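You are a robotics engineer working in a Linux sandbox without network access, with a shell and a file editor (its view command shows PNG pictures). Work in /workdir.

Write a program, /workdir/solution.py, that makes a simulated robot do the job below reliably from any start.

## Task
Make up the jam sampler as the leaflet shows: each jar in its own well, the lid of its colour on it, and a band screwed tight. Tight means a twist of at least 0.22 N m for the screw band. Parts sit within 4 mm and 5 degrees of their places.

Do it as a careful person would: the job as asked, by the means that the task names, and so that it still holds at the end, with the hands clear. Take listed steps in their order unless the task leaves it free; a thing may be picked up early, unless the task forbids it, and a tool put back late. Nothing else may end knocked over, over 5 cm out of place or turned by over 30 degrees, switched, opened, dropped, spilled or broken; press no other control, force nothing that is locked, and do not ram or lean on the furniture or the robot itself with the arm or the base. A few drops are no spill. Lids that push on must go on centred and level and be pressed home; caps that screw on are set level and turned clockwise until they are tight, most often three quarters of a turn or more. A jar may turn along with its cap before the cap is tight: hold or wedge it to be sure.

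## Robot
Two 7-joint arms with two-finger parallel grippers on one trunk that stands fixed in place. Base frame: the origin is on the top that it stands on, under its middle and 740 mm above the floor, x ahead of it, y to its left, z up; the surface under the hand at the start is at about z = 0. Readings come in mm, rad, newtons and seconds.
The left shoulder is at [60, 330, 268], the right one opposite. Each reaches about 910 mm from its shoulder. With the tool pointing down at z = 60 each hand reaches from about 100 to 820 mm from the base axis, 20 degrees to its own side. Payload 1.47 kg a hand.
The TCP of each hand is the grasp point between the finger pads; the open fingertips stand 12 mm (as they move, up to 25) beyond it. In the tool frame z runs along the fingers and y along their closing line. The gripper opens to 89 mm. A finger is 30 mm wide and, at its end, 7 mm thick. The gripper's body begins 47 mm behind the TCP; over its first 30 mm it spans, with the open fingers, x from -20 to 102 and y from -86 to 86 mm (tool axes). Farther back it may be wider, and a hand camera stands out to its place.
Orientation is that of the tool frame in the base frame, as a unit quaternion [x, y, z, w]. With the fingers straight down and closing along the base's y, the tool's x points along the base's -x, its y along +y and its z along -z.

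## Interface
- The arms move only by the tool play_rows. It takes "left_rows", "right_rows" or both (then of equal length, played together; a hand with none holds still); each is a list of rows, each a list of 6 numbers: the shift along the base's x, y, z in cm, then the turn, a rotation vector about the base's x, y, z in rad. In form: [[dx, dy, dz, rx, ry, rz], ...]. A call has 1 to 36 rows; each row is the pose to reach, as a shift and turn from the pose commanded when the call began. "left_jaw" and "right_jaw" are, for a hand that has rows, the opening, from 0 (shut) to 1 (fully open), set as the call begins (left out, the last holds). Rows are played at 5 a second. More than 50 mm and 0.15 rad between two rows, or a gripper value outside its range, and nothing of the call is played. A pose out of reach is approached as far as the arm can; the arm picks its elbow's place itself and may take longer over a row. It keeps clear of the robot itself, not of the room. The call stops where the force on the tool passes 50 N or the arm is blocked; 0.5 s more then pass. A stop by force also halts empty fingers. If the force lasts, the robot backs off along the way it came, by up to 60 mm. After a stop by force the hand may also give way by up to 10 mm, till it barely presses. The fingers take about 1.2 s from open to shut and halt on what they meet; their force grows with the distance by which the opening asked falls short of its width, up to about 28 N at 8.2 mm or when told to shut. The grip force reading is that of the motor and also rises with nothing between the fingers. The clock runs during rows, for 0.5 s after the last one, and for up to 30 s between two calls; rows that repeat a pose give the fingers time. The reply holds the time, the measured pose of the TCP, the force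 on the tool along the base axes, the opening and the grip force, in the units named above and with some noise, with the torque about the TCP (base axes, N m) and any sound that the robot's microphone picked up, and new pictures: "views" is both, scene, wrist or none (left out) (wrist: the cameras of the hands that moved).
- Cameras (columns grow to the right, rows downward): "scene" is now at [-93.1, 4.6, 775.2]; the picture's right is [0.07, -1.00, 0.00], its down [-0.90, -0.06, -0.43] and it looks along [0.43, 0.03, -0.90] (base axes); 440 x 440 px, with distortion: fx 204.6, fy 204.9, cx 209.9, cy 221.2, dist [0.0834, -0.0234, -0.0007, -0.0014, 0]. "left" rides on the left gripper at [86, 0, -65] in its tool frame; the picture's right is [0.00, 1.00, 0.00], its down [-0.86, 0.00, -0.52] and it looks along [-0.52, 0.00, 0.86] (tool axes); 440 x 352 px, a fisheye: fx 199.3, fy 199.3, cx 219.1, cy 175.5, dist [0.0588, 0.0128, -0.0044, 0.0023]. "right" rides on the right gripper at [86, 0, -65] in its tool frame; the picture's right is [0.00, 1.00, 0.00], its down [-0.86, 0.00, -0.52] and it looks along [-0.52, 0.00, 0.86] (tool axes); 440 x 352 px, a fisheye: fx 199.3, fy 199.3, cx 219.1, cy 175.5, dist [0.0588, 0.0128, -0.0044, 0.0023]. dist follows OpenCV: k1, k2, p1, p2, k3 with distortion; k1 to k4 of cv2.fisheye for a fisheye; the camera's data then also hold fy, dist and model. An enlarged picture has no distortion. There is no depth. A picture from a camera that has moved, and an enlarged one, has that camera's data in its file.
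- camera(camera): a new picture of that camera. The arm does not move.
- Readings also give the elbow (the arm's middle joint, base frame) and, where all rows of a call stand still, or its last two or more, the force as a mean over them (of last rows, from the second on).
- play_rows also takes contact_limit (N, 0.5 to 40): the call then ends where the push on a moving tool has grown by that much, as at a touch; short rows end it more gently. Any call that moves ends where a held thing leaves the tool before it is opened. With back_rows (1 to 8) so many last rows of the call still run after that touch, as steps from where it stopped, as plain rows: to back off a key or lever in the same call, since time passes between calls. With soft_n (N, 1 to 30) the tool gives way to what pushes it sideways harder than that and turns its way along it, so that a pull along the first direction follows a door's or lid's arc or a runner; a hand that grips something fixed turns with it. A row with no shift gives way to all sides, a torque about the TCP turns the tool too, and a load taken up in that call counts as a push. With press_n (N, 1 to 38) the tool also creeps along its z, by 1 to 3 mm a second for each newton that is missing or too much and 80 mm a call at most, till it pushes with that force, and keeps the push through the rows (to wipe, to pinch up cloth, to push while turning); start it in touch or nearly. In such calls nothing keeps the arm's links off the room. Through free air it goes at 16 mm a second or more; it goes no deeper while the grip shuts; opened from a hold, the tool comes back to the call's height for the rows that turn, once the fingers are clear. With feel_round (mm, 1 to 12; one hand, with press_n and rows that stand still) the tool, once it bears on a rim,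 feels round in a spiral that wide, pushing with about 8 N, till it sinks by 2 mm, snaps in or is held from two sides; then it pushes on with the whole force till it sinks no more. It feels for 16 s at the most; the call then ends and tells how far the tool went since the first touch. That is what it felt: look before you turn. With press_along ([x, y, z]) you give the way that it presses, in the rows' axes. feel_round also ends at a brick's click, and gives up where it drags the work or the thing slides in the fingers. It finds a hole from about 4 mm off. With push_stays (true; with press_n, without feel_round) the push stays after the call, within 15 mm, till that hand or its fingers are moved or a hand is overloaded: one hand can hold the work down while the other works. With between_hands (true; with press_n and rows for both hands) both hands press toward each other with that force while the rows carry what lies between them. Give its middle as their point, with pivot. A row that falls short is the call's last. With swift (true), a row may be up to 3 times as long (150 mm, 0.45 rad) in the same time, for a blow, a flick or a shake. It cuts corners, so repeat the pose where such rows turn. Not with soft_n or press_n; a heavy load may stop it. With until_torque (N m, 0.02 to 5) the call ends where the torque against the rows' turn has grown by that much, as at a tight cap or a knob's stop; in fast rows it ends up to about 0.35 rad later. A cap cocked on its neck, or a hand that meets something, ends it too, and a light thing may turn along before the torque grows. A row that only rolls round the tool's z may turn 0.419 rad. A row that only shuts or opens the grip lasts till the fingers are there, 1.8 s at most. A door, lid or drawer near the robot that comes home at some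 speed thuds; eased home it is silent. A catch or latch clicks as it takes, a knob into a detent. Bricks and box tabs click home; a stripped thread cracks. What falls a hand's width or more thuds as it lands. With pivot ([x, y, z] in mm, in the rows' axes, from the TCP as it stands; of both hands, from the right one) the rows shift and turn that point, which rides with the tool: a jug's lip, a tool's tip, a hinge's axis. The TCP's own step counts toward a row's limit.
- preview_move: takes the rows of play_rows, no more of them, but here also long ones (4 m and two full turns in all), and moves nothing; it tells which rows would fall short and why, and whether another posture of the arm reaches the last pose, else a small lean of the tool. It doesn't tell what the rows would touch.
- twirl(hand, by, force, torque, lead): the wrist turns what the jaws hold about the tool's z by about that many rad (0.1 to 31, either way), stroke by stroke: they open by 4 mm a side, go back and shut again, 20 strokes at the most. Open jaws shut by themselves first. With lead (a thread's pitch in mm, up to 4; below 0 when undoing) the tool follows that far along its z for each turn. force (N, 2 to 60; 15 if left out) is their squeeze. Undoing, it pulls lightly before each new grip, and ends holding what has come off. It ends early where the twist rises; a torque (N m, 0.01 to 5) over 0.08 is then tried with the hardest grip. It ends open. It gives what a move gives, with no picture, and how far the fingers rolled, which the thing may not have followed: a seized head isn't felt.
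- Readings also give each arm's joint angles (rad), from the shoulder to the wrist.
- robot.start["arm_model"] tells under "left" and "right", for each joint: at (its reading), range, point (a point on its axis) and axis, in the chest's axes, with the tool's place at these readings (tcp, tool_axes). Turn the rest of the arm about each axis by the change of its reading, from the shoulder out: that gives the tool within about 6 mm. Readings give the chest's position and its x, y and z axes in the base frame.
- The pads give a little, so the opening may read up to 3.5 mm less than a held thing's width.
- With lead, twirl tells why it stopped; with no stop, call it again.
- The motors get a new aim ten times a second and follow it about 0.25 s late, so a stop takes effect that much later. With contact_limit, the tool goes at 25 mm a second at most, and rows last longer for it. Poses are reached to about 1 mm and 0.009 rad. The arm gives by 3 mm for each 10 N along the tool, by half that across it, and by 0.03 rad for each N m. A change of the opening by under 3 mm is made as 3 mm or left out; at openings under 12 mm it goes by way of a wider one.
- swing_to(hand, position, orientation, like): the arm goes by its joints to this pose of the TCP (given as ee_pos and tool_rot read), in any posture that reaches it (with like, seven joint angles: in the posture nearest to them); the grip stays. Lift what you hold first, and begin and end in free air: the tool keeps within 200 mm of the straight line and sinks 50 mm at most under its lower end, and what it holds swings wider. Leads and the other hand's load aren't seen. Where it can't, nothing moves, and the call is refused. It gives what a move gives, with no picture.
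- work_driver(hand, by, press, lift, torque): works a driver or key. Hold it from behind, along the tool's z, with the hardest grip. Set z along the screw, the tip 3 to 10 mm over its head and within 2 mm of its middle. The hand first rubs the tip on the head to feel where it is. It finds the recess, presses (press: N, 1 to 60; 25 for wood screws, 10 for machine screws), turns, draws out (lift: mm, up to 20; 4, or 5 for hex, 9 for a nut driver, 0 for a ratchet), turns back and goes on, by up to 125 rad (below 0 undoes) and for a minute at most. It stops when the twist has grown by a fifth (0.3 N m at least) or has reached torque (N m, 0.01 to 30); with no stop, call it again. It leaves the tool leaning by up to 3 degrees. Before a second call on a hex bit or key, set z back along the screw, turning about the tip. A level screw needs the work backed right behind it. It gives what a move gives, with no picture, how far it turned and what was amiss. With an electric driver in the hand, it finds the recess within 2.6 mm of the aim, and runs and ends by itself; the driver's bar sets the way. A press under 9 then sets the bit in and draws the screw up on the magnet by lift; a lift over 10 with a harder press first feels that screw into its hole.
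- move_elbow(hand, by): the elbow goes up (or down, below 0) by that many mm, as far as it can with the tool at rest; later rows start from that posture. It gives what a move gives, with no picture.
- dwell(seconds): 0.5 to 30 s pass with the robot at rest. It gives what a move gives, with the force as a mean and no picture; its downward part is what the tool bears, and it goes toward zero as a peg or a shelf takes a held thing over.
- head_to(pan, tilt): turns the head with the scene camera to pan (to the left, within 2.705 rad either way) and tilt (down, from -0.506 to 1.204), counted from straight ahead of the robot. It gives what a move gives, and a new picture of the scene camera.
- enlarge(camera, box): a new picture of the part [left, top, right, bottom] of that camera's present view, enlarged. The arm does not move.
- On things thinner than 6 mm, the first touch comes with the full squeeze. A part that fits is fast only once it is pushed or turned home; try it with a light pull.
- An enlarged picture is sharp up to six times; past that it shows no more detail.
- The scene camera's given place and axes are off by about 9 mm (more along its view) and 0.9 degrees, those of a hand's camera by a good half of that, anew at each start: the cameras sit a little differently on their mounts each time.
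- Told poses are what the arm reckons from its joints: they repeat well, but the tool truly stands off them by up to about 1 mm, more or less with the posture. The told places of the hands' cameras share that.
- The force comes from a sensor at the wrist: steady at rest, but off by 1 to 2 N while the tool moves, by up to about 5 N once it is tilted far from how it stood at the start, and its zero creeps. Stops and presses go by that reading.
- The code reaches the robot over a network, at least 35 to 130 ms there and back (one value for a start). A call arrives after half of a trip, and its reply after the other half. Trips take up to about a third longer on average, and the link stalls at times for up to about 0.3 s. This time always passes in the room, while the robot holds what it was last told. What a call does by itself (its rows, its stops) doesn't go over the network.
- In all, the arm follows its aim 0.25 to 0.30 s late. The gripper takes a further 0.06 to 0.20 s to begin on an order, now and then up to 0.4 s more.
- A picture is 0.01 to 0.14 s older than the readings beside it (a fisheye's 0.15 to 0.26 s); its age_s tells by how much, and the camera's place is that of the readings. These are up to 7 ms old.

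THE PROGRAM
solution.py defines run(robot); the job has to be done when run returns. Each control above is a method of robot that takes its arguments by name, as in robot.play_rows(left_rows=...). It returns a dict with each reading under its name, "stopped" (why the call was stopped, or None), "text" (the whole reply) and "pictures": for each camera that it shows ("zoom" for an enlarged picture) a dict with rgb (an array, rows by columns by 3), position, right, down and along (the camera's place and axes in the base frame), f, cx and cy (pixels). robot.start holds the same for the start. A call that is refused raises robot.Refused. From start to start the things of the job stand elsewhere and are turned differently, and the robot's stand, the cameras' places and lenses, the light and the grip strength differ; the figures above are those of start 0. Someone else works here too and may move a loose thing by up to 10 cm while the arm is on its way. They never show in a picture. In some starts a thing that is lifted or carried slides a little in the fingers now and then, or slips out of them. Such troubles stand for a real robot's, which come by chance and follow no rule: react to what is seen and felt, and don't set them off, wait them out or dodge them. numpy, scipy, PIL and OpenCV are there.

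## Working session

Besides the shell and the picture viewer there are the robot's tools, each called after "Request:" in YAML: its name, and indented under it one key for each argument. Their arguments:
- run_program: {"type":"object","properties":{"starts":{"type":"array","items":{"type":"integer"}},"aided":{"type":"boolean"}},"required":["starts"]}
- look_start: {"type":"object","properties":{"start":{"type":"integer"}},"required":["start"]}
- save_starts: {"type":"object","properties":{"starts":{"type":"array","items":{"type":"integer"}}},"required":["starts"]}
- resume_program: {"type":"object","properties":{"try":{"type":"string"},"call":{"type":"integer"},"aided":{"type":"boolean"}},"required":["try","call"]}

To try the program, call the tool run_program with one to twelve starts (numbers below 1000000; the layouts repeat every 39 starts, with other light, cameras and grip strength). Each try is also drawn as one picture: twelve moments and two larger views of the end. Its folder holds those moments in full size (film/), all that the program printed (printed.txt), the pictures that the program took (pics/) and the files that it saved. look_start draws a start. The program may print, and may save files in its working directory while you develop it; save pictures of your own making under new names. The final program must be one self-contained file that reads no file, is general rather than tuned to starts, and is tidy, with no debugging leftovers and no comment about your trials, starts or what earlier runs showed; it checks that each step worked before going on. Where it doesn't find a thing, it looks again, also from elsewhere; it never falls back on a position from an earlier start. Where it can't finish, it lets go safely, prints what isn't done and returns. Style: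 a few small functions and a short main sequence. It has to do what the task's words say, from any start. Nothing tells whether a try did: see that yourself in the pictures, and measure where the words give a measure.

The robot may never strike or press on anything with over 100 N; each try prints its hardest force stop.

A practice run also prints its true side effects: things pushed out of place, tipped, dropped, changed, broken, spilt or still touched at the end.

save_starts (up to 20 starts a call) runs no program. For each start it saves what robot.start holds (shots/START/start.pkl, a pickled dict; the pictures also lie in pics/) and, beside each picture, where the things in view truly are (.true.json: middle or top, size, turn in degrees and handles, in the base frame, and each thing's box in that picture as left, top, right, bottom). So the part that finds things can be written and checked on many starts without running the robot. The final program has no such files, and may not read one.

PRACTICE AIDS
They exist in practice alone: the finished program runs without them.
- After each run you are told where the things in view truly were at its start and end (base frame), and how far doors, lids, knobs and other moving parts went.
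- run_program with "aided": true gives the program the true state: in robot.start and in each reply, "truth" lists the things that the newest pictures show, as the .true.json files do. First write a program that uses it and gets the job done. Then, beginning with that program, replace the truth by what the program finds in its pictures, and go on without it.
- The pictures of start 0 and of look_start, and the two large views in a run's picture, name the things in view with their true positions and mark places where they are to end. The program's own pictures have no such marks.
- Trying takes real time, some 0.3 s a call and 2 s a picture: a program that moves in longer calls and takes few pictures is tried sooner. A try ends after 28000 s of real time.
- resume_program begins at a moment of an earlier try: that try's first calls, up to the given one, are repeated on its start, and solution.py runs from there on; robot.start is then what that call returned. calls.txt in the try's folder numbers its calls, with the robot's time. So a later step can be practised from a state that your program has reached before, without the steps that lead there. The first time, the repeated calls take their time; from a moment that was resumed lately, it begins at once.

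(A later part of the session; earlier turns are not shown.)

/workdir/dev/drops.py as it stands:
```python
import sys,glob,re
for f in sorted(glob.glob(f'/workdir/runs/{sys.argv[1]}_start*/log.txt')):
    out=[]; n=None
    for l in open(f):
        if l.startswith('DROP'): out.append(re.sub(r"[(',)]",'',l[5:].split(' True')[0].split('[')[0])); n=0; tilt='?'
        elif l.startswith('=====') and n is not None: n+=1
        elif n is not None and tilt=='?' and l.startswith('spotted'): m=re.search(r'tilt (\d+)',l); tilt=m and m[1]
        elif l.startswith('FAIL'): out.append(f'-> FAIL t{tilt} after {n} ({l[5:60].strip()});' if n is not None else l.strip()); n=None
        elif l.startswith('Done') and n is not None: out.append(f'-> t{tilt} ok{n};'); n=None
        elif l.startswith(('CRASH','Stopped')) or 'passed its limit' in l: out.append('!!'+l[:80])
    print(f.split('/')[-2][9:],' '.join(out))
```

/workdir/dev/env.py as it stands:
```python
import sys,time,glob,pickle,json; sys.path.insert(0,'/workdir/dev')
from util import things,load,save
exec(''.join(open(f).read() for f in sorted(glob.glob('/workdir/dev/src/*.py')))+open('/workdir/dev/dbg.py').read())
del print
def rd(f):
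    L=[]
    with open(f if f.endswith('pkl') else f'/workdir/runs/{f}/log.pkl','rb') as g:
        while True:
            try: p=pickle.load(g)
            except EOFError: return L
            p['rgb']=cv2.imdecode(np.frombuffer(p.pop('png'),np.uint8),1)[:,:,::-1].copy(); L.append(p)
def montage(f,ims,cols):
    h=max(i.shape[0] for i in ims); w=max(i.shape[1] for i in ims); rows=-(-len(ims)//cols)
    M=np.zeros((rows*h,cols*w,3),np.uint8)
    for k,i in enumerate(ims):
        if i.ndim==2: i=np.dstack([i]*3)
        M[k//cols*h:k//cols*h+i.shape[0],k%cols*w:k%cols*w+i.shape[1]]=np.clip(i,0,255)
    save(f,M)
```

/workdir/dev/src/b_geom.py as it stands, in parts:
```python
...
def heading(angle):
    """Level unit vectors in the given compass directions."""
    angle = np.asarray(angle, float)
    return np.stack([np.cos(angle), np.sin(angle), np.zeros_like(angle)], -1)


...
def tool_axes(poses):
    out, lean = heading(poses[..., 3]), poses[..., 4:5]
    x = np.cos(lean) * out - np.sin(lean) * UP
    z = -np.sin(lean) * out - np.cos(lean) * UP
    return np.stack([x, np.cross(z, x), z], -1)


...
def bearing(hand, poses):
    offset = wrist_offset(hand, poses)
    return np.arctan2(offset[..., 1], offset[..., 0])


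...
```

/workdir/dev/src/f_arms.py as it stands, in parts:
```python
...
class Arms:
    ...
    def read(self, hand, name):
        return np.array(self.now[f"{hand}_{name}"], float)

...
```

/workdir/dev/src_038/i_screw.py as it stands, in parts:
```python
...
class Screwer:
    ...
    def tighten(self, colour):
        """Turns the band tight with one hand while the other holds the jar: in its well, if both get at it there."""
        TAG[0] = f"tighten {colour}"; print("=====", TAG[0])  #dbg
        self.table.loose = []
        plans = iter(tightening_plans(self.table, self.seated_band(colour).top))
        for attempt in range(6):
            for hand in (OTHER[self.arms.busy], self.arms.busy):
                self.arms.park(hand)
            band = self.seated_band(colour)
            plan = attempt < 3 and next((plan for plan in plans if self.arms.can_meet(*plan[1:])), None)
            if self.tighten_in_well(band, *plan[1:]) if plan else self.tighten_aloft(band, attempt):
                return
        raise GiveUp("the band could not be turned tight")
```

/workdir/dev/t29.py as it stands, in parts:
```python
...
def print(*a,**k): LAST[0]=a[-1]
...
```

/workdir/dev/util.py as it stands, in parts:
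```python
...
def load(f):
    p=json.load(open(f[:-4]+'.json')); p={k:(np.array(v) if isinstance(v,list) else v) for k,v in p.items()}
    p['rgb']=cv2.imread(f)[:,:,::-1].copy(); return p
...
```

```bash
cd /workdir; cp -r dev/src dev/src_039; python3 dev/drops.py 039 | sed 's/ could not be brought[^)]*//g; s/ in its well//g'
```

```text
10 jar red -> FAIL t90 after 11 (red jar the jar); jar green -> FAIL t? after 11 (green jar the jar); lid orange -> t0 ok1; band purple -> t0 ok1;
15 jar red -> t90 ok1; jar green -> t90 ok1; lid red -> t0 ok2; lid orange -> FAIL t0 after 11 (lid on the orange jar the lid); band purple -> t0 ok1;
3 jar red -> t0 ok1; jar green -> FAIL t90 after 11 (green jar the jar); lid red -> t0 ok5; lid orange -> FAIL t9 after 11 (lid on the orange jar the lid); band purple -> t180 ok1;
33 jar red -> t0 ok2; jar green -> t0 ok1; lid red -> t0 ok1; lid orange -> FAIL t180 after 10 (lid on the orange jar the lid); band purple -> t0 ok2; aloft  -> t0 ok2;
34 jar red -> t90 ok1; jar green -> t0 ok1; lid red -> t0 ok1; lid orange -> t180 ok1; band purple -> t0 ok1; aloft  -> t0 ok1;
35 jar red -> t0 ok1; jar green -> t90 ok1; lid red -> t0 ok1; FAIL lid on the purple jar the lid); aloft  !!  #1451 t2174 r n28 [ 269.5 -113.6  229.5] 40/0.3 F [-0.3  0.1 -0.1] Tz 0.05 w 1 -> FAIL t0 after 1 (band of the green jar tight an arm ran into something);
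36 jar red -> t90 ok1; jar green -> t90 ok1; lid red -> t159 ok1; lid orange -> FAIL t0 after 9 (lid on the orange jar the lid); FAIL lid on the green jar the lid
4 jar red -> FAIL t90 after 11 (red jar the jar); jar green -> FAIL t90 after 11 (green jar the jar); lid orange -> t169 ok1; band purple -> t0 ok1;
5 jar red -> FAIL t180 after 11 (red jar the jar); jar green -> FAIL t90 after 11 (green jar the jar); lid orange -> t180 ok1; band purple -> t0 ok2;
8 jar red -> FAIL t180 after 11 (red jar the jar); jar green -> t0 ok1; lid orange -> t0 ok1; band purple -> t0 ok1;
```

```bash
cd /workdir; cat > dev/seg.sh <<'E'
#!/bin/bash
# seg.sh RUN_startN 'DROP pattern' lines [all]
f=/workdir/runs/$1/log.txt
if [ -z "$4" ]; then sed -n "/$2/,\$p" $f | grep -v "^  #\|^well\|^follow\|^=====\|HEARD" | grep -Ev "^locate [a-z]+ [A-Za-z]+ \[[^]]*\] 0\.[01]. (T|$)|^toppled .* 0\.[0-5].$" | sed 's/  */ /g; s/ yaw.*//' | cut -c1-130 | head -$3; else sed -n "/$2/,\$p" $f | sed 's/  */ /g' | cut -c1-$4 | head -$3; fi
E
chmod +x dev/seg.sh; for a in "10 red" "3 green" "4 red" "4 green" "5 green" "5 red" "8 red"; do set -- $a; echo "### $a"; dev/seg.sh 039_start$1 "DROP ('jar', '$2')" 11; done
```

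```text
### 10 red
DROP ('jar', 'red') True [142.5 -16.8 178. 29.9 -0.3]
toppled [ 0.7 -2.5 2.1] 0.93 0.97
spotted jar red [106.2 28.4 50. ] True 0.97 T[-9.2 16.6 13. ] tilt 90
plan right [107.3 26.4 42.5 -61.2 38. ]
plan left [107.3 26.4 42.5 -61.2 38. ]
toppled [-2.1 2.6 2.1] 0.88 0.96
spotted jar red [105.5 30.3 50. ] True 0.96 T[-8.5 14.7 13. ] tilt 90
locate jar red [ 351.7 -759.1 70. ] 0.29 [-1.7 -2.2 0. ] [-0. 0.] 0.32 T[ -8. 749.3 -0. ] tilt 0
locate jar red [ 351.7 -759.1 70. ] 0.33 [1. 1.1 2.3] [ 1.7 -0.2] 0.33 T[-10.7 746.1 -2.3] tilt 0
toppled [-3.2 -3.8 2.1] 0.95 0.99
spotted jar red [106.4 28.5 50. ] True 0.99 T[-9.4 16.5 13. ] tilt 90
### 3 green
DROP ('jar', 'green') True [146.9 3.8 178. -40.1 15.1]
toppled [ 1. -4. 3.9] 0.82 1.00
spotted jar green [ 91.4 -16.2 50. ] True 1.00 T[-14.4 -12.8 13. ] tilt 90
locate jar red [ 325.4 -151.6 82. ] 0.83 [ -5.9 -16.5 -0. ] [0. 0.] 0.86 T[ 0.5 -0.9 0. ] tilt 0
locate jar green [115.2 -97.4 98. ] 0.60 [0.3 5. 0. ] [-0. 0.] 0.40 T[ 33.5 -54.6 -16. ] tilt 0
locate jar green [115.2 -97.4 98. ] 0.70 [-62.6 8.1 -26.7] [-0.9 -0.5] 0.36 T[24.5 60.3 -8.3] tilt 90
locate jar green [ 48.2 -74. 98. ] 0.33 [5.6 1.5 0. ] [ 0. -0.] 0.31 T[ 23.2 43.5 -35. ] tilt 90
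locate jar green [ 48.2 -74. 98. ] 0.45 [ 17.1 -13.2 5.4] [-0.1 1.2] 0.38 T[ 11.7 58.1 -40.4] tilt 90
toppled [-0.3 -2.8 3.9] 0.86 1.00
spotted jar green [ 91.4 -18.2 50. ] True 1.00 T[-14.4 -10.8 13. ] tilt 90
locate jar green [110.3 -91.1 98. ] 0.66 [-12.9 16.8 0. ] [0. 0.] 0.29 T[-20.5 45.2 -35. ] tilt 90
### 4 red
DROP ('jar', 'red') True [167.1 205.2 178. -70. 28.1]
toppled [-2. -1. 3.3] 0.67 0.99
spotted jar red [ 92.9 195.2 50. ] True 0.99 T[-18.9 -2.2 13. ] tilt 90
toppled [ 0.3 -8.1 3.3] 0.42 0.83
spotted jar red [ 94.2 193.4 50. ] True 0.83 T[-20.2 -0.4 13. ] tilt 90
locate jar red [353.1 -14.5 98. ] 0.31 [ 4.4 -1.8 -0. ] [0. 0.] 0.33 T[ 76.5 133.3 -28. ] tilt 0
locate jar red [353.1 -14.5 98. ] 0.32 [9.9 3.4 4.6] [-0.3 1.5] 0.34 T[ 71.1 128.1 -32.6] tilt 0
toppled [-10.8 17.8 3.3] 0.43 0.88
spotted jar red [ 91.1 192.6 50. ] True 0.88 T[-17.1 0.4 13. ] tilt 90
toppled [-1.5 6.6 3.3] 0.66 0.97
spotted jar red [ 91.5 194.6 50. ] True 0.97 T[-17.5 -1.6 13. ] tilt 90
### 4 green
DROP ('jar', 'green') True [423.8 68.5 178. -30.2 -15.1]
toppled [-0.6 -1. 4.5] 0.76 0.99
spotted jar green [526.9 -21.7 50. ] True 0.99 T[ -3.9 -18.3 13. ] tilt 90
toppled [-1.9 -1.1 4.5] 0.72 0.97
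spotted jar green [527. -22.2 50. ] True 0.97 T[ -4. -17.8 13. ] tilt 90
locate jar green [545.7 -1.6 70. ] 0.34 [ -1.5 -11.7 0. ] [0. 0.] 0.25 T[-21.2 -26.7 -7. ] tilt 90
locate jar green [545.7 -1.6 70. ] 0.39 [-15.8 -14.1 23.7] [ 0.2 -0.2] 0.22 T[ -6.9 -24.3 -30.7] tilt 90
toppled [3.8 0.1 4.5] 0.91 0.81
spotted jar green [527.2 -20. 50. ] True 0.81 T[ -4.2 -20. 13. ] tilt 90
locate jar green [517.6 -76.1 70. ] 1.00 [ 7. 0.1 -0. ] [-0. -0.] 0.27 T[-1.5 36. -7. ] tilt 90
locate jar green [517.6 -76.1 70. ] 1.00 [ 2.3 1.8 -1.7] [-0.1 -0.2] 0.33 T[ 3.1 34.3 -5.3] tilt 90
### 5 green
DROP ('jar', 'green') True [177.5 174.1 178. 40.1 0.1]
toppled [-6.4 -0. 1.7] 0.79 0.97
spotted jar green [ 86.5 178.2 50. ] True 0.97 T[-3.5 19.8 13. ] tilt 90
plan left [ 86.6 177.6 42.4 -81.7 28. ]
toppled [ 0.9 -2.2 1.7] 0.75 0.99
spotted jar green [ 85.1 179.1 50. ] True 0.99 T[-2.1 18.9 13. ] tilt 90
plan left [ 85.2 178.5 42.4 -81.7 28. ]
toppled [2.3 2.3 1.7] 0.75 0.97
spotted jar green [ 85.3 178.9 50. ] True 0.97 T[-2.3 19.1 13. ] tilt 90
plan left [ 85.3 178.3 42.4 -81.6 28. ]
toppled [-2.7 -1.2 1.7] 0.74 0.97
### 5 red
DROP ('jar', 'red') True [533.9 413.1 178. 29.8 0.1]
locate jar red [336.3 426.6 70. ] 1.00 [7.6 2.8 0. ] [-0. 0.] 0.24 T[-3.9 4.6 -0. ] tilt 180
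locate jar red [336.3 426.6 70. ] 1.00 [25. 8.4 23.7] [ 2.5 -0.5] 0.51 T[-21.3 -1. -23.7] tilt 180
locate jar red [339.8 428.4 70. ] 0.84 [0.2 5.4 0. ] [-0. -0.] 0.49 T[-0.1 0.2 -0. ] tilt 180
locate jar red [339.8 428.4 70. ] 0.93 [3.8 6. 4.5] [ 0.4 -0.5] 0.66 T[-3.6 -0.4 -4.5] tilt 180
spotted jar red [343.6 434.4 74.5] False 0.66 T[-3.6 -0.4 -4.5] tilt 180
locate jar red [ 288.5 -136.9 70. ] 0.41 [ 1.8 -1.3 0. ] [-0. 0.] 0.17 T[ 21.7 468.3 -0. ] tilt 0
locate jar red [ 288.5 -136.9 70. ] 0.43 [ 1.2 -1.9 -0.8] [-3.1 0.7] 0.20 T[ 22.3 468.8 0.8] tilt 0
locate jar red [343.3 444.1 70. ] 0.97 [-5.8 -1.3 -0. ] [-0. 0.] 0.19 T[ 2.6 -8.8 0. ] tilt 180
locate jar red [343.3 444.1 70. ] 1.00 [ -2.4 -44.4 31. ] [-1.1 -4.7] 0.43 T[ -0.9 34.2 -31. ] tilt 180
locate jar red [ 251.8 -333.3 70. ] 0.05 [-16.4 -1.3 -0. ] [-0. 0.] 0.28 T[ 76.6 664.6 0. ] tilt 0
### 8 red
DROP ('jar', 'red') True [130.2 -43.6 178. -70. 27.9]
locate jar red [196.2 45. 70. ] 0.70 [ 5.2 1.2 -0. ] [ 0. -0.] 0.33 T[ -8.4 -25.2 0. ] tilt 180
locate jar red [196.2 45. 70. ] 0.70 [-4.5 -9.7 14.3] [2.7 1.9] 0.38 T[ 1.3 -14.4 -14.3] tilt 180
locate jar red [ 195. -103.5 98. ] 0.48 [-6.9 -2. 0. ] [ 0. -0.] 0.33 T[ 4.9 126.5 -28. ] tilt 180
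locate jar red [ 195. -103.5 98. ] 0.48 [-31.9 -24.9 -23.2] [-1.1 -1.3] 0.29 T[ 29.9 149.4 -4.8] tilt 180
locate jar red [182.7 16.9 70. ] 0.79 [9. 3.6 0. ] [0. 0.] 0.48 T[ 1.3 0.5 -0. ] tilt 180
locate jar red [182.7 16.9 70. ] 0.78 [ 46.8 -10.3 30.9] [ 5.1 -2. ] 0.47 T[-36.4 14.4 -30.9] tilt 180
locate jar red [190.5 20.7 70. ] 0.44 [ 1.8 -0.1 0. ] [-0. -0.] 0.29 T[ 0.7 0.4 -0. ] tilt 180
locate jar red [190.5 20.7 70. ] 0.45 [ 2.4 -2.6 3.2] [-1.3 -4.1] 0.52 T[ 0. 2.8 -3.2] tilt 180
locate jar red [ 189.4 -125.3 98. ] 0.71 [ 7.7 -5.5 -0. ] [-0. 0.] 0.33 T[ -4.2 151.8 -28. ] tilt 180
locate jar red [ 189.4 -125.3 98. ] 0.71 [-0.9 -7.7 -6.8] [-0. -0.2] 0.31 T[ 4.5 154. -21.2] tilt 180
```

```bash
cd /workdir; for a in "15 orange" "3 orange" "33 orange" "36 orange"; do set -- $a; echo "### $a"; dev/seg.sh 039_start$1 "DROP ('lid', '$2')" 40 | grep -v "^locate jar" | head -13; done; echo "### 35"; dev/seg.sh 039_start35 "===== lid purple" 16; grep -n HEARD runs/039_start35/log.txt | tr '\n' ' '; grep -n "===== lid purple" runs/039_start35/log.txt | head -2
```

```text
### 15 orange
DROP ('lid', 'orange') True [ 277.7 -409.2 178. -30.1 15. ]
locate lid orange [ 271. -387.4 4. ] 0.83 [-0.8 -0. 0. ] [0.1 0.3] 1.00 T[ 6.9 -21.6 154. ] tilt 0
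spotted lid orange [ 270.1 -387.4 4. ] True 1.00 T[ 6.9 -21.6 154. ] tilt 0
locate lid red [309.9 -52.7 84. ] 1.00 [17.4 -1.2 -0. ] [-0. 0.] 0.93 T[-0.4 0.9 0. ] tilt 0
plan right [ 270.1 -387.2 24.1 90. -15. ]
locate lid orange [ 270.1 -387.4 4. ] 0.20 [-3.9 2.7 0. ] [0.1 0.3] 0.46 T[ 10.8 -24.3 154. ] tilt 0
locate lid orange [ 270.1 -387.4 4. ] 0.20 [-2.7 6.7 17.2] [-8. -8.3] 0.65 T[ 9.5 -28.3 136.8] tilt 0
locate lid orange [ 270.1 -387.4 4. ] 1.00 [ 0.3 0.2 -0.6] [0. 0.1] 0.83 T[ 6.6 -21.8 154.6] tilt 0
gripped [ 4.1 -4.6 -0. ] 0.21 T[1.5 5.8 0.6] tilt 180
plan right [ 270.3 -387.4 23.6 -120. -15. ]
locate lid orange [ 270.4 -387.2 3.4] 0.86 [-9.6 0.6 -0.5] [ 0.2 -0.1] 1.00 T[15.2 0.7 1. ] tilt 180
plan right [ 260.7 -386.7 23.1 -150. -15. ]
locate lid orange [ 260.8 -386.7 3. ] 0.86 [ 0.1 -0.5 0.2] [-0. -0.2] 1.00 T[15.1 1.2 0.9] tilt 180
### 3 orange
DROP ('lid', 'orange') True [ 216.6 -358. 178. -20. 15.1]
locate lid orange [ 226.3 -359.5 24. ] 0.83 [ 0.8 -2.3 -0. ] [-0. 0.] 0.43 T[ -6.1 3.8 -17. ] tilt 9
locate lid orange [ 226.3 -359.5 24. ] 0.92 [ -6.5 2.1 -18.7] [-1.5 8.1] 1.00 T[ 1.2 -0.7 1.7] tilt 9
spotted lid orange [ 219.8 -357.3 5.3] False 1.00 T[ 1.2 -0.7 1.7] tilt 9
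locate lid orange [ 201.9 -621.9 4. ] 0.17 [22.4 68.4 68.3] [-17.1 1.3] 0.35 T[-60.4 43.5 -48.3] tilt 0
locate lid red [ 322.4 -163.2 84. ] 1.00 [-2.7 -5.7 -0. ] [ 0. -0.] 0.96 T[ 0.3 -1.1 0. ] tilt 0
plan right [ 220. -357.9 26.8 110. -28. ]
locate lid orange [ 219.8 -357.3 5.3] 0.92 [ 1.4 -1. 0. ] [-1.5 8.1] 1.00 T[-0.2 0.3 1.7] tilt 9
plan right [ 221.4 -358.9 26.8 -70. 28. ]
locate lid orange [ 221.2 -358.3 5.3] 0.93 [-0.4 1.5 0. ] [-1.5 8.1] 1.00 T[ 0.3 -1.1 1.7] tilt 9
plan right [ 221. -356.3 26.8 -120. -28. ]
locate lid orange [ 220.7 -356.9 5.3] 0.94 [-0.8 0.1 -0. ] [-1.5 8. ] 1.00 T[ 1.1 -1.2 1.7] tilt 9
plan right [ 220.2 -356.3 26.8 60. 28. ]
### 33 orange
DROP ('lid', 'orange') True [ 240. -138.8 178. 49.8 0.2]
locate lid orange [ 70.1 -198.9 24. ] 0.89 [-15.2 -11.4 -20.1] [0.1 0.2] 1.00 T[-0.9 0.4 0.1] tilt 180
spotted lid orange [ 54.9 -210.4 3.9] True 1.00 T[-0.9 0.4 0.1] tilt 180
locate lid orange [ 55.5 -208.5 4. ] 0.90 [-0.5 -1.8 0.1] [0. 0.2] 1.00 T[-0.9 0.3 -0.1] tilt 180
spotted lid orange [ 54.9 -210.3 4.1] True 1.00 T[-0.9 0.3 -0.1] tilt 180
plan right [ 54.8 -209.8 25.3 100. 28. ]
locate lid orange [ 54.9 -210.4 3.9] 1.00 [ 1. -0.2 -1.2] [-0.1 0.3] 1.00 T[-1.8 0.5 1.3] tilt 180
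gripped [ 0.3 1.4 -0. ] 0.79 T[-1.2 -0.9 1.3] tilt 180
handed False T[ -3.8 -62.8 -146.3] tilt 0
locate lid orange [190.2 696.7 4. ] 0.57 [13.9 10.9 56.7] [ 4.9 -12.8] 0.44 T[ 77.9 -827.7 23.3] tilt 0
locate lid orange [ 34.2 183.2 4. ] 0.25 [39.2 35.9 47.8] [0.1 0. ] 1.00 T[ 208.6 -339.1 32.2] tilt 0
spotted lid orange [ 73.4 219.1 51.8] True 1.00 T[ 208.6 -339.1 32.2] tilt 0
locate lid orange [229. 924. 4.] 0.44 [ 93.6 -121.5 92.2] [-15.4 -0.3] 0.42 T[ -40.7 -922.5 -12.2] tilt 0
### 36 orange
DROP ('lid', 'orange') True [ 336.2 -312.3 178. -160.1 0. ]
locate lid orange [ 605.1 -496.1 4. ] 0.23 [-31.1 14.9 39.2] [0.1 0. ] 1.00 T[-278. -45.8 -19.2] tilt 0
spotted lid orange [ 574. -481.2 43.2] True 1.00 T[-278. -45.8 -19.2] tilt 0
locate lid red [329.2 -65.2 84. ] 1.00 [ 9.3 -5.1 -0. ] [-0. 0.] 0.99 T[1.5 0.3 0. ] tilt 0
plan right [ 574. -481.2 60.2 40. 0. ]
locate lid orange [ 243. -671.4 4. ] 0.21 [45.9 45.4 43. ] [-6.4 11.1] 0.56 T[ 7.2 99. -23. ] tilt 0
locate lid orange [250.4 643.9 24. ] 0.26 [-4. -9.9 0. ] [-0. -0.] 0.22 T[ 93.6 -704.1 60. ] tilt 0
locate lid orange [250.4 643.9 24. ] 0.26 [ -4.2 -10.9 -1.4] [ 2.8 -4. ] 0.32 T[ 93.8 -703. 61.4] tilt 0
locate lid orange [250.4 643.9 24. ] 0.18 [-4.5 3.7 20. ] [ 8.3 -12.5] 0.38 T[ 94.1 -717.7 40. ] tilt 0
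locate lid orange [239.7 962.2 24. ] 0.38 [ 3. 2.3 -0. ] [-0. 0.] 0.22 T[ 97.4 -1034.5 60. ] tilt 0
locate lid orange [239.7 962.2 24. ] 0.48 [3.4 1.1 1.3] [-2.7 0.6] 0.26 T[ 97. -1033.3 58.7] tilt 0
locate lid orange [297.2 850.3 24. ] 0.25 [ 4.8 -12.2 0. ] [-0. -0.] 0.29 T[ 38. -908.1 60. ] tilt 0
locate lid orange [297.2 850.3 24. ] 0.25 [ 9.4 -18.2 4.2] [-1.4 -2.6] 0.35 T[ 33.4 -902.1 55.8] tilt 0
### 35
plan right [357. -8.6 41. 60. 0. ]
locate lid purple [350.8 30.3 24. ] 1.00 [-0.1 1.8 0. ] [ 0. -0.] 0.54 T[ -1.7 -3.1 -10. ] tilt 30
locate lid purple [350.8 30.3 24. ] 1.00 [ -1.3 -1.3 -11.6] [ 3.2 27.7] 0.94 T[-0.6 -0. 1.6] tilt 30
spotted lid purple [349.6 29. 12.4] False 0.94 T[-0.6 -0. 1.6] tilt 30
locate lid purple [ 88.9 -191. 4. ] 0.28 [31.7 23.3 39.2] [-0.2 -0.1] 1.00 T[220.4 80.7 -19.2] tilt 0
spotted lid purple [ 120.6 -167.7 43.2] True 1.00 T[220.4 80.7 -19.2] tilt 0
plan left [ 120.7 -167.8 63.3 -240. 15. ]
locate lid purple [ 270.8 -382.5 4. ] 0.17 [-25.3 36.3 19.7] [-1. -3.6] 0.48 T[ 95.5 259.2 0.3] tilt 0
locate lid purple [193.1 356.6 4. ] 0.39 [10.7 47.7 47.5] [-0.1 0.1] 1.00 T[ 143.2 -313.3 32.5] tilt 0
spotted lid purple [203.8 404.3 51.5] True 1.00 T[ 143.2 -313.3 32.5] tilt 0
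locate lid purple [196.5 356.8 4. ] 0.26 [44.8 -1.5 46. ] [0.2 0.1] 1.00 T[ 105.7 -264.3 34. ] tilt 0
spotted lid purple [241.3 355.3 50. ] True 1.00 T[ 105.7 -264.3 34. ] tilt 0
locate lid purple [ 93.8 -193. 4. ] 0.30 [48.1 18.3 47.3] [-0. -0.1] 1.00 T[199.1 87.7 -27.3] tilt 0
spotted lid purple [ 141.9 -174.7 51.3] True 1.00 T[199.1 87.7 -27.3] tilt 0
locate lid purple [ 258.1 -348.4 4. ] 0.18 [-8.9 5.3 0.2] [ 4.5 15.8] 0.42 T[ 91.9 256. 19.8] tilt 0
locate lid purple [ 93.3 -194.2 4. ] 0.29 [ 36.9 -36.2 47.6] [0. 0.2] 1.00 T[210.8 143.4 -27.6] tilt 0
48:HEARD thud 125:HEARD thud 180:HEARD thud 1475:HEARD thud 1544:HEARD thud 214:===== lid purple
229:===== lid purple
```

```bash
cd /workdir; dev/seg.sh 039_start35 "DROP aloft" 24; tail -22 runs/039_start35/log.txt | sed 's/  */ /g; s/ q \[[^]]*\]//' | cut -c1-170
```

```text
DROP aloft [ 89.6 98.7 213.2 39.8 -0.1]
locate band None [ 93.5 103. 101. ] 0.23 [-0.5 1.9 0. ] [-0. 0.] 0.25 T[ -5. -6.9 -16. ] tilt 0
locate band None [ 93.5 103. 101. ] 0.30 [ -5.5 -5.1 -17. ] [-0.2 0.3] 0.89 T[-0. 0.2 1. ] tilt 0
locate band None [ 93.5 103. 101. ] 0.30 [ -5.9 -5.5 -16.6] [10.7 6.8] 0.60 T[0.4 0.6 0.6] tilt 0
spotted band None [88. 97.8 84. ] False 0.89 T[-0. 0.2 1. ] tilt 0
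locate band None [-108.6 -271.4 73. ] 0.19 [-6.2 17.5 -0. ] [0. 0.] 0.25 T[202.8 351.9 12. ] tilt 0
locate band None [-108.6 -271.4 73. ] 0.22 [15.3 41. 17.4] [-0.1 1.5] 0.39 T[181.2 328.4 -5.4] tilt 0
locate band None [-108.6 -271.4 73. ] 0.22 [11.6 40.5 13. ] [ -7.3 -12.3] 0.36 T[184.9 328.9 -1. ] tilt 0
locate band red [353. 95.2 85. ] 1.00 [-5. -3.1 -0. ] [ 0. -0.] 0.90 T[-1.1 -0. 0. ] tilt 0
plan right [89.5 97.7 96.3 30. 0. ]
locate band green [89.5 97.7 85. ] 1.00 [-1.6 0.7 -0. ] [-0. -0.] 0.88 T[ 0. -0.4 0. ] tilt 0
gripped [-0.4 0.4 -0. ] 0.83 T[0.4 0.2 1. ] tilt 0
held [ 0.4 -0. 0.4] [-0.1 0.3] 0.90 T[0.4 0.7 1. ] tilt 0
touch [ 0.6 -0.2 0.8] T[0.6 0.3 0.2] tilt 1
placed [ 0.3 1. -0.9] [-0.1 0.2] 0.89 T[1.2 1.1 0. ] tilt 0
plan right [ 87.5 96. 96.3 140. 0. ]
locate band green [87.5 96. 85. ] 0.98 [ 3.5 2.3 -0. ] [ 0. -0.] 0.93 T[-0. -0.3 0. ] tilt 0
gripped [-0. -0. -0.] 0.88 T[-0. -0.3 1. ] tilt 0
held [-0.4 0.4 0.5] [0.2 0.4] 0.92 T[0.4 0. 0.1] tilt 0
FAIL band of the green jar tight an arm ran into something
Done: band of the green jar tight
 #1439 preview right hand would fall short: row 30 (row 30: the arm would meet the other arm; short by 13.0 mm and 0.0 rad; no clear posture reaches the last pose from he
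 #1440 preview right hand would fall short: row 20, 21, 22, 23, 24, 25, 26, 27 (row 20: the arm would meet the other arm; short by 3.0 mm and 0.0 rad; no clear posture re
 #1441 preview right hand would fall short: row 20, 21, 22, 23, 24, 25, 26, 27 (row 20: the arm would meet the other arm; short by 3.0 mm and 0.0 rad; no clear posture re
 #1442 preview right hand would fall short: row 12, 13, 14, 15, 16, 17, 18, 19, 20, 21, 22, 23, 24, 25, 26, 27 (row 12: the arm would meet the other arm; short by 36.0 mm
 #1443 preview right hand would fall short: row 12, 13, 14, 15, 16, 17, 18, 19, 20, 21, 22, 23, 24, 25, 26 (row 12: the arm would meet the other arm; short by 23.0 mm and
 #1444 preview right hand would fall short: row 18, 19, 20, 21 (row 18: the arm would meet the other arm; short by 15.0 mm and 0.0 rad; no clear posture reaches the last 
 #1445 preview right hand would fall short: row 19, 20, 21, 22 (row 19: the arm would meet the other arm; short by 15.0 mm and 0.0 rad; no clear posture reaches the last 
 #1446 preview right hand would fall short: row 15, 16, 17, 18 (row 15: the arm would meet the other arm; short by 10.0 mm and 0.0 rad; no clear posture reaches the last 
 #1447 preview right hand would fall short: row 15, 16, 17, 18 (row 15: the arm would meet the other arm; short by 10.0 mm and 0.0 rad; no clear posture reaches the last 
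 #1448 preview right hand would fall short: row 7, 8, 9, 10, 11, 12, 13, 14, 15, 16, 17, 18 (row 7: the arm would meet the other arm; short by 22.0 mm and 0.052 rad; no c
 #1449 preview right hand would fall short: row 7, 8, 9, 10, 11, 12, 13, 14, 15, 16, 17 (row 7: the arm would meet the other arm; short by 4.0 mm and 0.017 rad; no clear 
 #1451 t2174 r n28 [ 269.5 -113.6 229.5] 40/0.3 F [-0.3 0.1 -0.1] Tz 0.05 w 16.0 row 10 (left hand): the force on the tool passed its limit at 65 N (the readings are from
HEARD thud
FAIL band of the green jar tight an arm ran into something
 #1452 t2176 r n1 [ 270.1 -114.5 229.4] 40/0.3 F [-0.1 0. -0.8] Tz 0.03 w 70.5 right_jaw=0.79 
 #1453 t2176 l n1 [324. -88.8 189.7] -60/-86.6 F [-0.2 1.2 -0.7] Tz -0.07 w 71.5 left_jaw=0.79 
 #1455 t2184 l n34 [186.2 710. 320.7] 72/0.1 F [ 0.6 1.3 -0.7] Tz 0.0 w 71.5 
 #1456 t2185 r n1 [ 270.2 -114.5 229.4] 40/0.3 F [-0.1 -0.1 -0.9] Tz 0.04 w 70.5 right_jaw=0.79 
 #1458 t2191 r n28 [ 185.4 -709.4 319.7] -71/0.2 F [-0.2 0.1 -0.6] Tz 0.03 w 70.5 
Done: band of the green jar tight
 #1459 t2192 r n1 [ 185.4 -709.4 319.7] -71/0.2 F [-0.2 0. -0.6] Tz 0.04 w 70.5 right_jaw=0.79 
 #1460 t2193 l n1 [186. 709.8 320.6] 71/0.1 F [ 0.6 1.4 -0.7] Tz 0.0 w 71.5 left_jaw=0.79 
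```

```bash
cd /workdir; awk '/^  #1(3[7-9]|4[0-3])[0-9] /' runs/039_start35/log.txt | grep -v " r n[12] " | sed 's/  */ /g' | cut -c1-190 | tail -26; grep -h -A12 "^held" runs/03[5-9]*/log.txt | grep -E " [lr] n[0-9]+ .* -?6[0-9]/-(89|90)\.[0-9] " | sed 's/  */ /g' | cut -c1-130 | head -8
```

```text
 #1398 t2109 r n8 [ 87.6 95.9 195.2] 40/-0.1 F [-0.4 0.2 -3.2] Tz 0.03 w 55.5 q [ 0.3 -0.2 1.1 2.3 0.3 1. 0.6] 
 #1401 t2112 r n5 [ 89.1 96.3 126.2] 40/0.1 F [-0.3 0. -3.1] Tz 0.04 w 55.5 q [ 0.2 0. 1.3 2.3 -0. 0.8 0.8] 
 #1402 t2114 r n3 [ 88.7 95.9 113. ] 40/-0.2 F [-0.4 0.1 -3. ] Tz 0.04 w 55.5 q [ 0.3 0.1 1.2 2.4 -0.1 0.7 0.9] act_limit=2.50 
 #1403 t2116 r n12 [90. 96.3 96.5] 40/-0.0 F [-0.6 0. -2.7] Tz 0.03 w 55.5 q [ 0.3 0.2 1.2 2.4 -0.3 0.7 1. ] act_limit=2.50 row 12 (right hand): the force on the tool changed by as much as w
 #1404 t2118 r n3 [89.8 98.1 96.4] 40/-0.0 F [ 0. -2.2 3.9] Tz 0.04 w 55.5 q [ 0.3 0.2 1.2 2.4 -0.3 0.7 1. ] press_n=7 ess_along=[0, 0, -1] 
 #1406 t2121 r n5 [ 90. 97.1 157.2] 40/-0.2 F [-0.4 0.1 -1.1] Tz 0.03 w 69.5 q [ 0.2 -0.1 1.2 2.3 0.2 0.9 0.7] 
 #1410 t2130 r n36 [ 186.7 -710. 329.9] -71/-0.1 F [-0.3 0.1 -0.8] Tz 0.03 w 69.5 q [-0.5 -0.3 -0.6 2. -0.2 1.4 0.2] 
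 #1411 t2132 r n3 [ 185.8 -709.6 320.2] -72/0.3 F [-0.3 0. -0.8] Tz 0.05 w 69.5 q [-0.5 -0.3 -0.6 2. -0.2 1.4 0.2] 
 #1413 t2140 r n36 [ 87.6 95.9 319.9] 140/0.1 F [-0.3 -0.1 -0.6] Tz 0.04 w 69.5 q [ 0.8 -0.2 0.6 2. 0.1 1.4 -1. ] right_jaw=0.79 
 #1414 t2142 r n7 [ 87.4 95.9 145.6] 140/-0.3 F [-0.4 0. -0.7] Tz 0.04 w 69.5 q [ 0.8 -0. 0.7 2.3 0. 0.8 -1. ] right_jaw=0.79 
 #1417 t2147 r n12 [91. 98.8 95.5] 140/0.1 F [-0.2 0.1 -0.8] Tz 0.04 w 69.5 q [ 0.9 0.1 0.6 2.4 -0.1 0.7 -0.9] act_limit=5 
 #1421 t2152 r n6 [ 91.3 98.5 215.6] 140/0.0 F [-0.2 -0.1 -2.9] Tz 0.03 w 56.5 q [ 0.8 -0.1 0.6 2.2 0.1 1.1 -1. ] 
 #1423 t2158 r n24 [ 329.9 -200.1 242.6] -17/-0.1 F [-0.3 0. -3. ] Tz 0.04 w 56.5 q [ 0.1 -0.6 0.3 2.5 0.2 1.2 0.6] 
 #1427 t2167 l n33 [ 329.4 -110. 204.2] -58/-87.4 F [ 0.1 1.1 -0.4] Tz -0.12 w 66.0 q [ 0.5 0.7 0.6 2.6 -0.1 -1.6 -0.4] left_jaw=0.74 row 32 (left hand): the arm was blocked (forearm on some
 #1428 preview right hand would fall short: row 15, 16, 17, 18 (row 15: the arm would meet the other arm; short by 10.0 mm and 0.0 rad; no clear posture reaches the last pose from here; it d
 #1429 preview right hand would fall short: row 15, 16, 17, 18 (row 15: the arm would meet the other arm; short by 10.0 mm and 0.0 rad; no clear posture reaches the last pose from here; it d
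 #1430 preview right hand would fall short: row 7, 8, 9, 10, 11, 12, 13, 14, 15, 16, 17, 18 (row 7: the arm would meet the other arm; short by 22.0 mm and 0.052 rad; no clear posture reaches
 #1431 preview right hand would fall short: row 7, 8, 9, 10, 11, 12, 13, 14, 15, 16, 17 (row 7: the arm would meet the other arm; short by 4.0 mm and 0.017 rad; no clear posture reaches the 
 #1432 preview right hand would fall short: row 30 (row 30: the arm would meet the other arm; short by 13.0 mm and 0.0 rad; no clear posture reaches the last pose from here; it does with the
 #1433 preview right hand would fall short: row 20, 21, 22, 23, 24, 25, 26, 27 (row 20: the arm would meet the other arm; short by 3.0 mm and 0.0 rad; no clear posture reaches the last pose 
 #1434 preview right hand would fall short: row 20, 21, 22, 23, 24, 25, 26, 27 (row 20: the arm would meet the other arm; short by 3.0 mm and 0.0 rad; no clear posture reaches the last pose 
 #1435 preview right hand would fall short: row 12, 13, 14, 15, 16, 17, 18, 19, 20, 21, 22, 23, 24, 25, 26, 27 (row 12: the arm would meet the other arm; short by 36.0 mm and 0.035 rad; no c
 #1436 preview right hand would fall short: row 12, 13, 14, 15, 16, 17, 18, 19, 20, 21, 22, 23, 24, 25, 26 (row 12: the arm would meet the other arm; short by 23.0 mm and 0.035 rad; no clear
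 #1437 preview right hand would fall short: row 18, 19, 20, 21 (row 18: the arm would meet the other arm; short by 15.0 mm and 0.0 rad; no clear posture reaches the last pose from here)
 #1438 preview right hand would fall short: row 19, 20, 21, 22 (row 19: the arm would meet the other arm; short by 15.0 mm and 0.0 rad; no clear posture reaches the last pose from here)
 #1439 preview right hand would fall short: row 30 (row 30: the arm would meet the other arm; short by 13.0 mm and 0.0 rad; no clear posture reaches the last pose from here; it does with the
 #449 t855 l n36 [ 293.8 -128.7 184.6] -63/-89.7 F [ 1.6 -1.9 1.2] Tz -0.07 w 66.0 q [ 1.8 0.9 -0.7 2.6 0.1 -1.6 0.5] left_jaw=0.7
 #450 t856 l n2 [ 294.8 -129.1 183.9] -63/-90.2 F [ 1.5 -1.8 1.2] Tz -0.07 w 66.0 q [ 1.8 0.9 -0.7 2.6 0.2 -1.7 0.6] left_jaw=0.74
 #451 t860 l n16 [ 326. -191.4 183.2] -64/-90.2 F [ 1.4 -1.9 1. ] Tz -0.05 w 66.0 q [ 1.7 1. -0.7 2.3 0.1 -1.5 0.6] act_limit=6 
 #452 t862 l n1 [ 326.3 -191.3 183.4] -63/-90.1 F [ 1.3 -1.8 1.1] Tz -0.06 w 56.1 q [ 1.7 0.9 -0.7 2.3 0.1 -1.5 0.6] left_jaw=0.00
 #459 t870 l n1 [ 326.6 -191.2 184.2] -63/-90.2 F [ 1.3 -1.8 1.4] Tz -0.06 w 66.0 q [ 1.7 0.9 -0.7 2.3 0.1 -1.5 0.6] left_jaw=0.74
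 #424 t723 r n36 [292.9 128.2 184.2] 63/-90.0 F [-0.5 -3.2 -2.4] Tz 0.17 w 65.6 q [ 1.8 0.9 -0.7 2.6 0.2 -1.6 0.5] right_jaw=0.74 
 #425 t724 r n2 [292.2 128.2 184.8] 63/-90.0 F [-0.4 -3.4 -2.7] Tz 0.19 w 65.6 q [ 1.8 0.9 -0.7 2.6 0.2 -1.7 0.5] right_jaw=0.74 
 #426 t728 r n16 [324.8 190.3 184.3] 63/-90.0 F [-0.9 -3.3 -2.7] Tz 0.12 w 65.6 q [ 1.7 0.9 -0.7 2.3 0.1 -1.5 0.6] act_limit=6 
```

```bash
cd /workdir; grep "#1427" runs/039_start35/log.txt | cut -c130-; grep -l "arm was blocked" runs/03[0-9]*/log.txt; grep -h "arm was blocked" runs/03[5-9]*/log.txt | sed 's/  */ /g' | cut -c1-230; cat > dev/fk.py <<'E'
exec(open('/workdir/dev/env.py').read())
AM=pickle.load(open('/workdir/shots/0/start.pkl','rb'))['arm_model']
def fk(hand,q):
    m=AM[hand]; J=m['joints'] if 'joints' in m else m
    R=np.eye(3); t=np.zeros(3); P=[]
    for j,a in zip(J,q):
        p=R@np.array(j['point'],float)+t; ax=R@np.array(j['axis'],float); P.append(p)
        Q=Rotation.from_rotvec(ax*(a-j['at'])).as_matrix(); R=Q@R; t=Q@(t-p)+p
    P.append(R@np.array(m['tcp'],float)+t)
    return np.array(P)+[0,0,268]
if __name__=='__main__':
    print(AM['left'].keys()); print([j['range'] for j in AM['left']['joints']])
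    print(fk('left',[0.5,0.7,0.6,2.6,-0.1,-1.6,-0.4]).round()); print(fk('left',[1.8,0.9,-0.7,2.6,0.1,-1.6,0.5]).round())
E
python3 dev/fk.py; for r in runs/03[5-9]*/log.txt; do n=$(grep -E " [lr] n16 .* -?6[0-9]/-(89|90)\.[0-9] " $r | wc -l); [ $n -gt 0 ] && echo -n "$(echo $r | cut -d/ -f2):$n "; done
```

```text
ft_jaw=0.74 row 32 (left hand): the arm was blocked (forearm on something outside); the commanded pose is now t
runs/038_start4/log.txt
runs/039_start33/log.txt
runs/039_start35/log.txt
 #343 t662 l n36 [830.5 283.9 251.6] -30/-30.8 F [-5.1 1.2 4.1] Tz -0.03 w 65.3 q [-0.1 0.8 0.2 1.1 0.1 0.8 -0.6] left_jaw=0.74 row 36 (left hand): the arm was blocked (hand on something outside); the commanded pose is now the 
 #387 t738 l n36 [788.9 145.4 158.8] -7/-14.7 F [-0.2 0.1 -6.2] Tz 0.01 w 66.0 q [ 0.2 0.9 0. 0.9 -0.1 1. 0.2] row 9 (left hand): the arm was blocked; the commanded pose is now the measured one
 #697 t1033 l n6 [ 78.8 220.2 210.8] -110/37.2 F [-0.8 0.6 -0.1] Tz -0.08 w 88.8 q [ 1. -0.9 0.6 2.7 0.1 1.8 -0.6] left_jaw=1.00 row 5 (left hand): the arm was blocked (arm near the robot's body); the commanded pose is now the m
 #906 t1287 l n6 [ 74.5 220.2 213.8] -110/37.1 F [-1.2 0.6 -0.1] Tz -0.09 w 88.8 q [ 1. -0.9 0.6 2.7 0.1 1.8 -0.6] left_jaw=1.00 row 5 (left hand): the arm was blocked (arm near the robot's body); the commanded pose is now the m
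 #1427 t2167 l n33 [ 329.4 -110. 204.2] -58/-87.4 F [ 0.1 1.1 -0.4] Tz -0.12 w 66.0 q [ 0.5 0.7 0.6 2.6 -0.1 -1.6 -0.4] left_jaw=0.74 row 32 (left hand): the arm was blocked (forearm on something outside); the commanded pose is no
dict_keys(['at', 'range', 'point', 'axis', 'slides', 'tcp', 'tool_axes'])
035_start93:1 035_start94:1 036_start36:1 037_start113:1 037_start42:2 037_start43:1 037_start49:1 037_start72:1 037_start85:2 039_start33:1 039_start34:2 Traceback (most recent call last):
  File "/workdir/dev/fk.py", line 12, in <module>
    print(AM['left'].keys()); print([j['range'] for j in AM['left']['joints']])
                                                         ~~~~~~~~~~^^^^^^^^^^
KeyError: 'joints'
```

```bash
cd /workdir; cat > dev/fk.py <<'E'
exec(open('/workdir/dev/env.py').read())
AM=pickle.load(open('/workdir/shots/0/start.pkl','rb'))['arm_model']
def fk(hand,q):
    m=AM[hand]; R=np.eye(3); t=np.zeros(3); P=[]
    for pt,axis,at,a in zip(m['point'],m['axis'],m['at'],q):
        p=R@np.array(pt,float)+t; ax=R@np.array(axis,float); P.append(p)
        Q=Rotation.from_rotvec(ax*(a-at)).as_matrix(); R=Q@R; t=Q@(t-p)+p
    P.append(R@np.array(m['tcp'],float)+t)
    return np.array(P)+[0,0,268]
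if __name__=='__main__':
    print(AM['left']['range'])
    print(fk('left',[0.5,0.7,0.6,2.6,-0.1,-1.6,-0.4]).round().T); print(fk('left',[1.8,0.9,-0.7,2.6,0.1,-1.6,0.5]).round().T)
E
python3 dev/fk.py;  grep -hE " [lr] n16 .* -?6[0-9]/-(89|90)\.[0-9] " runs/03[5-9]*/log.txt | sed 's/  */ /g; s/F.* q//' | cut -c1-100; echo takers; grep -hE " [lr] n[3-6] .* -?(89|90|91)/-(89|90)\.[0-9] " runs/039*/log.txt | sed 's/  */ /g; s/F.* q//' | cut -c1-100 | awk 'NR%4==0' | head
```

```text
[[-3.05433, 3.05433], [-2.02458, 2.05949], [-3.05433, 3.05433], [-0.05236, 3.15905], [-3.05433, 3.05433], [-1.65806, 3.10669], [-3.05433, 3.05433]]
[[  60.   60.  226.  240.  166.  166.  236.  305.]
 [ 330.  330.  239.  198.   82.   82.    9. -124.]
 [ 268.  268.  492.  464.  141.  141.  212.  212.]]
[[  60.   60.    8.   35.  206.  206.  215.  278.]
 [ 330.  330.  106.   75.  120.  120.    9. -126.]
 [ 268.  268.  450.  419.  115.  115.  168.  151.]]
 #451 t860 l n16 [ 326. -191.4 183.2] -64/-90.2  [ 1.7 1. -0.7 2.3 0.1 -1.5 0.6] act_limit=6 
 #426 t728 r n16 [324.8 190.3 184.3] 63/-90.0  [ 1.7 0.9 -0.7 2.3 0.1 -1.5 0.6] act_limit=6 
 #443 t840 l n16 [ 326.5 -191.1 183.4] -63/-90.0  [ 1.8 1. -0.8 2.3 0.1 -1.5 0.6] act_limit=6 
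 #474 t868 r n16 [326.3 191. 184.3] 63/-90.0  [ 1.7 1. -0.7 2.3 0.1 -1.5 0.6] act_limit=6 
 #502 t910 l n16 [ 326.1 -191.3 183.7] -63/-90.0  [ 1.7 0.9 -0.7 2.3 0.1 -1.5 0.6] act_limit=6 
 #555 t997 l n16 [ 325.4 -191.3 184.9] -63/-90.2  [ 1.7 0.9 -0.7 2.3 0.1 -1.5 0.5] act_limit=6 
 #430 t803 l n16 [ 326.2 -191.4 183.3] -63/-90.2  [ 1.7 0.9 -0.7 2.3 0.1 -1.5 0.5] act_limit=6 
 #483 t912 l n16 [ 325.3 -191.5 185.2] -63/-90.1  [ 1.7 0.9 -0.7 2.3 0.1 -1.5 0.5] act_limit=6 
 #478 t925 l n16 [ 326.4 -190.7 183.7] -63/-90.0  [ 1.7 0.9 -0.7 2.3 0.1 -1.5 0.5] act_limit=6 
 #415 t755 r n16 [324.9 190.1 184.4] 63/-90.0  [ 1.7 0.9 -0.7 2.3 0.1 -1.5 0.5] act_limit=6 
 #461 t838 r n16 [325.7 189.9 185.2] 63/-90.0  [ 1.7 0.9 -0.7 2.3 0.1 -1.5 0.5] act_limit=6 
 #1323 t2052 l n16 [ 325.6 -191.5 184. ] -63/-90.0  [ 1.7 1. -0.7 2.3 0.1 -1.5 0.6] act_limit=6 
 #643 t1129 l n16 [ 325.9 -191.4 183.6] -63/-90.0  [ 1.7 0.9 -0.7 2.3 0.1 -1.5 0.6] act_limit=6 
 #688 t1213 l n16 [ 325.2 -190.3 184.5] -63/-90.1  [ 1.8 1. -0.8 2.3 0.1 -1.5 0.6] act_limit=6 
takers
 #196 t343 r n4 [369.7 -60.8 230. ] 90/-89.9  [ 1.6 -0.6 -1.5 2.7 1.4 1. -2.6] right_jaw=0.83 
 #960 t1406 r n5 [370.1 -81.1 230.1] 90/-90.0  [ 1.5 -0.5 -1.5 2.7 1.4 1.1 -2.6] 
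 #979 t1400 l n4 [370.1 80.3 230.6] -90/-90.1  [ 1.6 -0.9 -1.5 2.7 1.1 0.8 -2.5] left_jaw=0.79 
 #1085 t1618 r n5 [369.7 -80.2 230. ] 90/-90.3  [ 1.5 -1.7 -1.8 2.8 -0.4 0.4 -1.4] 
 #304 t506 r n5 [369.7 -16. 230. ] 90/-90.1  [ 1.9 -1.3 -1.5 2.7 1.1 0.3 -2.5] 
 #97 t176 l n5 [369.6 -9.9 229.7] -90/-90.2  [ 1.2 0. -0.8 2.6 1.9 1.4 -2.7] 
 #298 t517 r n5 [369.1 -60.2 229.8] 90/-90.0  [ 1.7 -1.2 -1.5 2.7 1. 0.5 -2.4] 
 #1182 t1872 r n5 [369.7 -10.3 229.5] 90/-90.0  [ 1.9 -1.7 -1.8 2.7 -0.7 0.1 -1.2] 
 #824 t1111 l n5 [370.4 16. 229.6] -90/-90.0  [ 1.8 -1.6 -1.7 2.8 0. 0.1 -1.7] 
```

```bash
cd /workdir
cat > dev/t31.py <<'E'
exec(open('/workdir/dev/fk.py').read().split("if __name__")[0])
import re
rows=[]
for f in glob.glob('/workdir/runs/03[5-79]*/log.txt'):
    for l in open(f):
        m=re.match(r'\s+#\d+ t\d+ ([lr]) n\d+ \[([^]]*)\] (-?\d+)/(-?[\d.]+) .* q \[([^]]*)\]',l)
        if m and abs(float(m[4]))>10: rows.append((m[1],)+tuple(np.round(np.array(m[2].split(),float)/10)*10)+(float(m[3]),round(float(m[4])))+tuple(map(float,m[5].split())))
rows=list(set(rows)); E=[]
for r in rows:
    h={'l':'left','r':'right'}[r[0]]; p=np.array([[*r[1:4],*np.radians(r[4:6])]]); J=fk(h,r[6:]); true=J[5]-J[6]
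    z=tool_axes(p)[0,:,2]; true-=z*(true@z); b=bearing(h,p)[0]
    n=np.cross(heading(b+np.pi/2),z); n/=np.linalg.norm(n)
    E.append([abs(r[5]),np.linalg.norm(true+76*heading(b)),np.linalg.norm(true-76*n),-true[2],76*n[2]-true[2]])
E=np.array(E)
for lo,hi in((10,30),(30,52),(52,70),(70,100)):
    e=E[(E[:,0]>lo)&(E[:,0]<=hi)][:,1:]; print(lo,hi,len(e),'median',np.median(e,0),'98%',np.percentile(e,98,axis=0))
E
python3 dev/t31.py; cat dev/t6.py
```

```text
10 30 1726 median [ 31.8  11.6 -19.3  -0.4] 98% [64.6 68.1 21.5  5.6]
30 52 1090 median [ 58.8  35.7 -36.6 -17.1] 98% [123.6 140.3  55.3   8.7]
52 70 429 median [ 65.2  37.7 -49.3 -12.8] 98% [107.1 134.9  57.2  55.6]
70 100 144 median [ 77.9  87.2 -55.  -57.3] 98% [112.2 154.5  71.7  27.1]
exec(open('/workdir/dev/env.py').read())
for s in range(39):
    t=table_of(things(s))
    if t.leaflet is None: t.leaflet=find_leaflet(View(load(f'/workdir/shots/{s}/pics/000_scene.png')))[0]
    t.lane=[t.leaflet[1]-480,t.leaflet[1]+480]
    t.loose=[]; t.filled={c:BAND for c in COLOURS}
    for c in COLOURS:
        pl=tightening_plans(t,t.well(c,85),'right')
        if len(pl)<3 or pl[0].cost>10: print(s,c,t.well(c)[:2],' '.join('%s%.0f/%.0f+%.0f[%.0f]'%(p.hand[0],*np.degrees([p.pose[3],p.pose[4],p.second[4]]),p.cost) for p in pl[:4]))
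```

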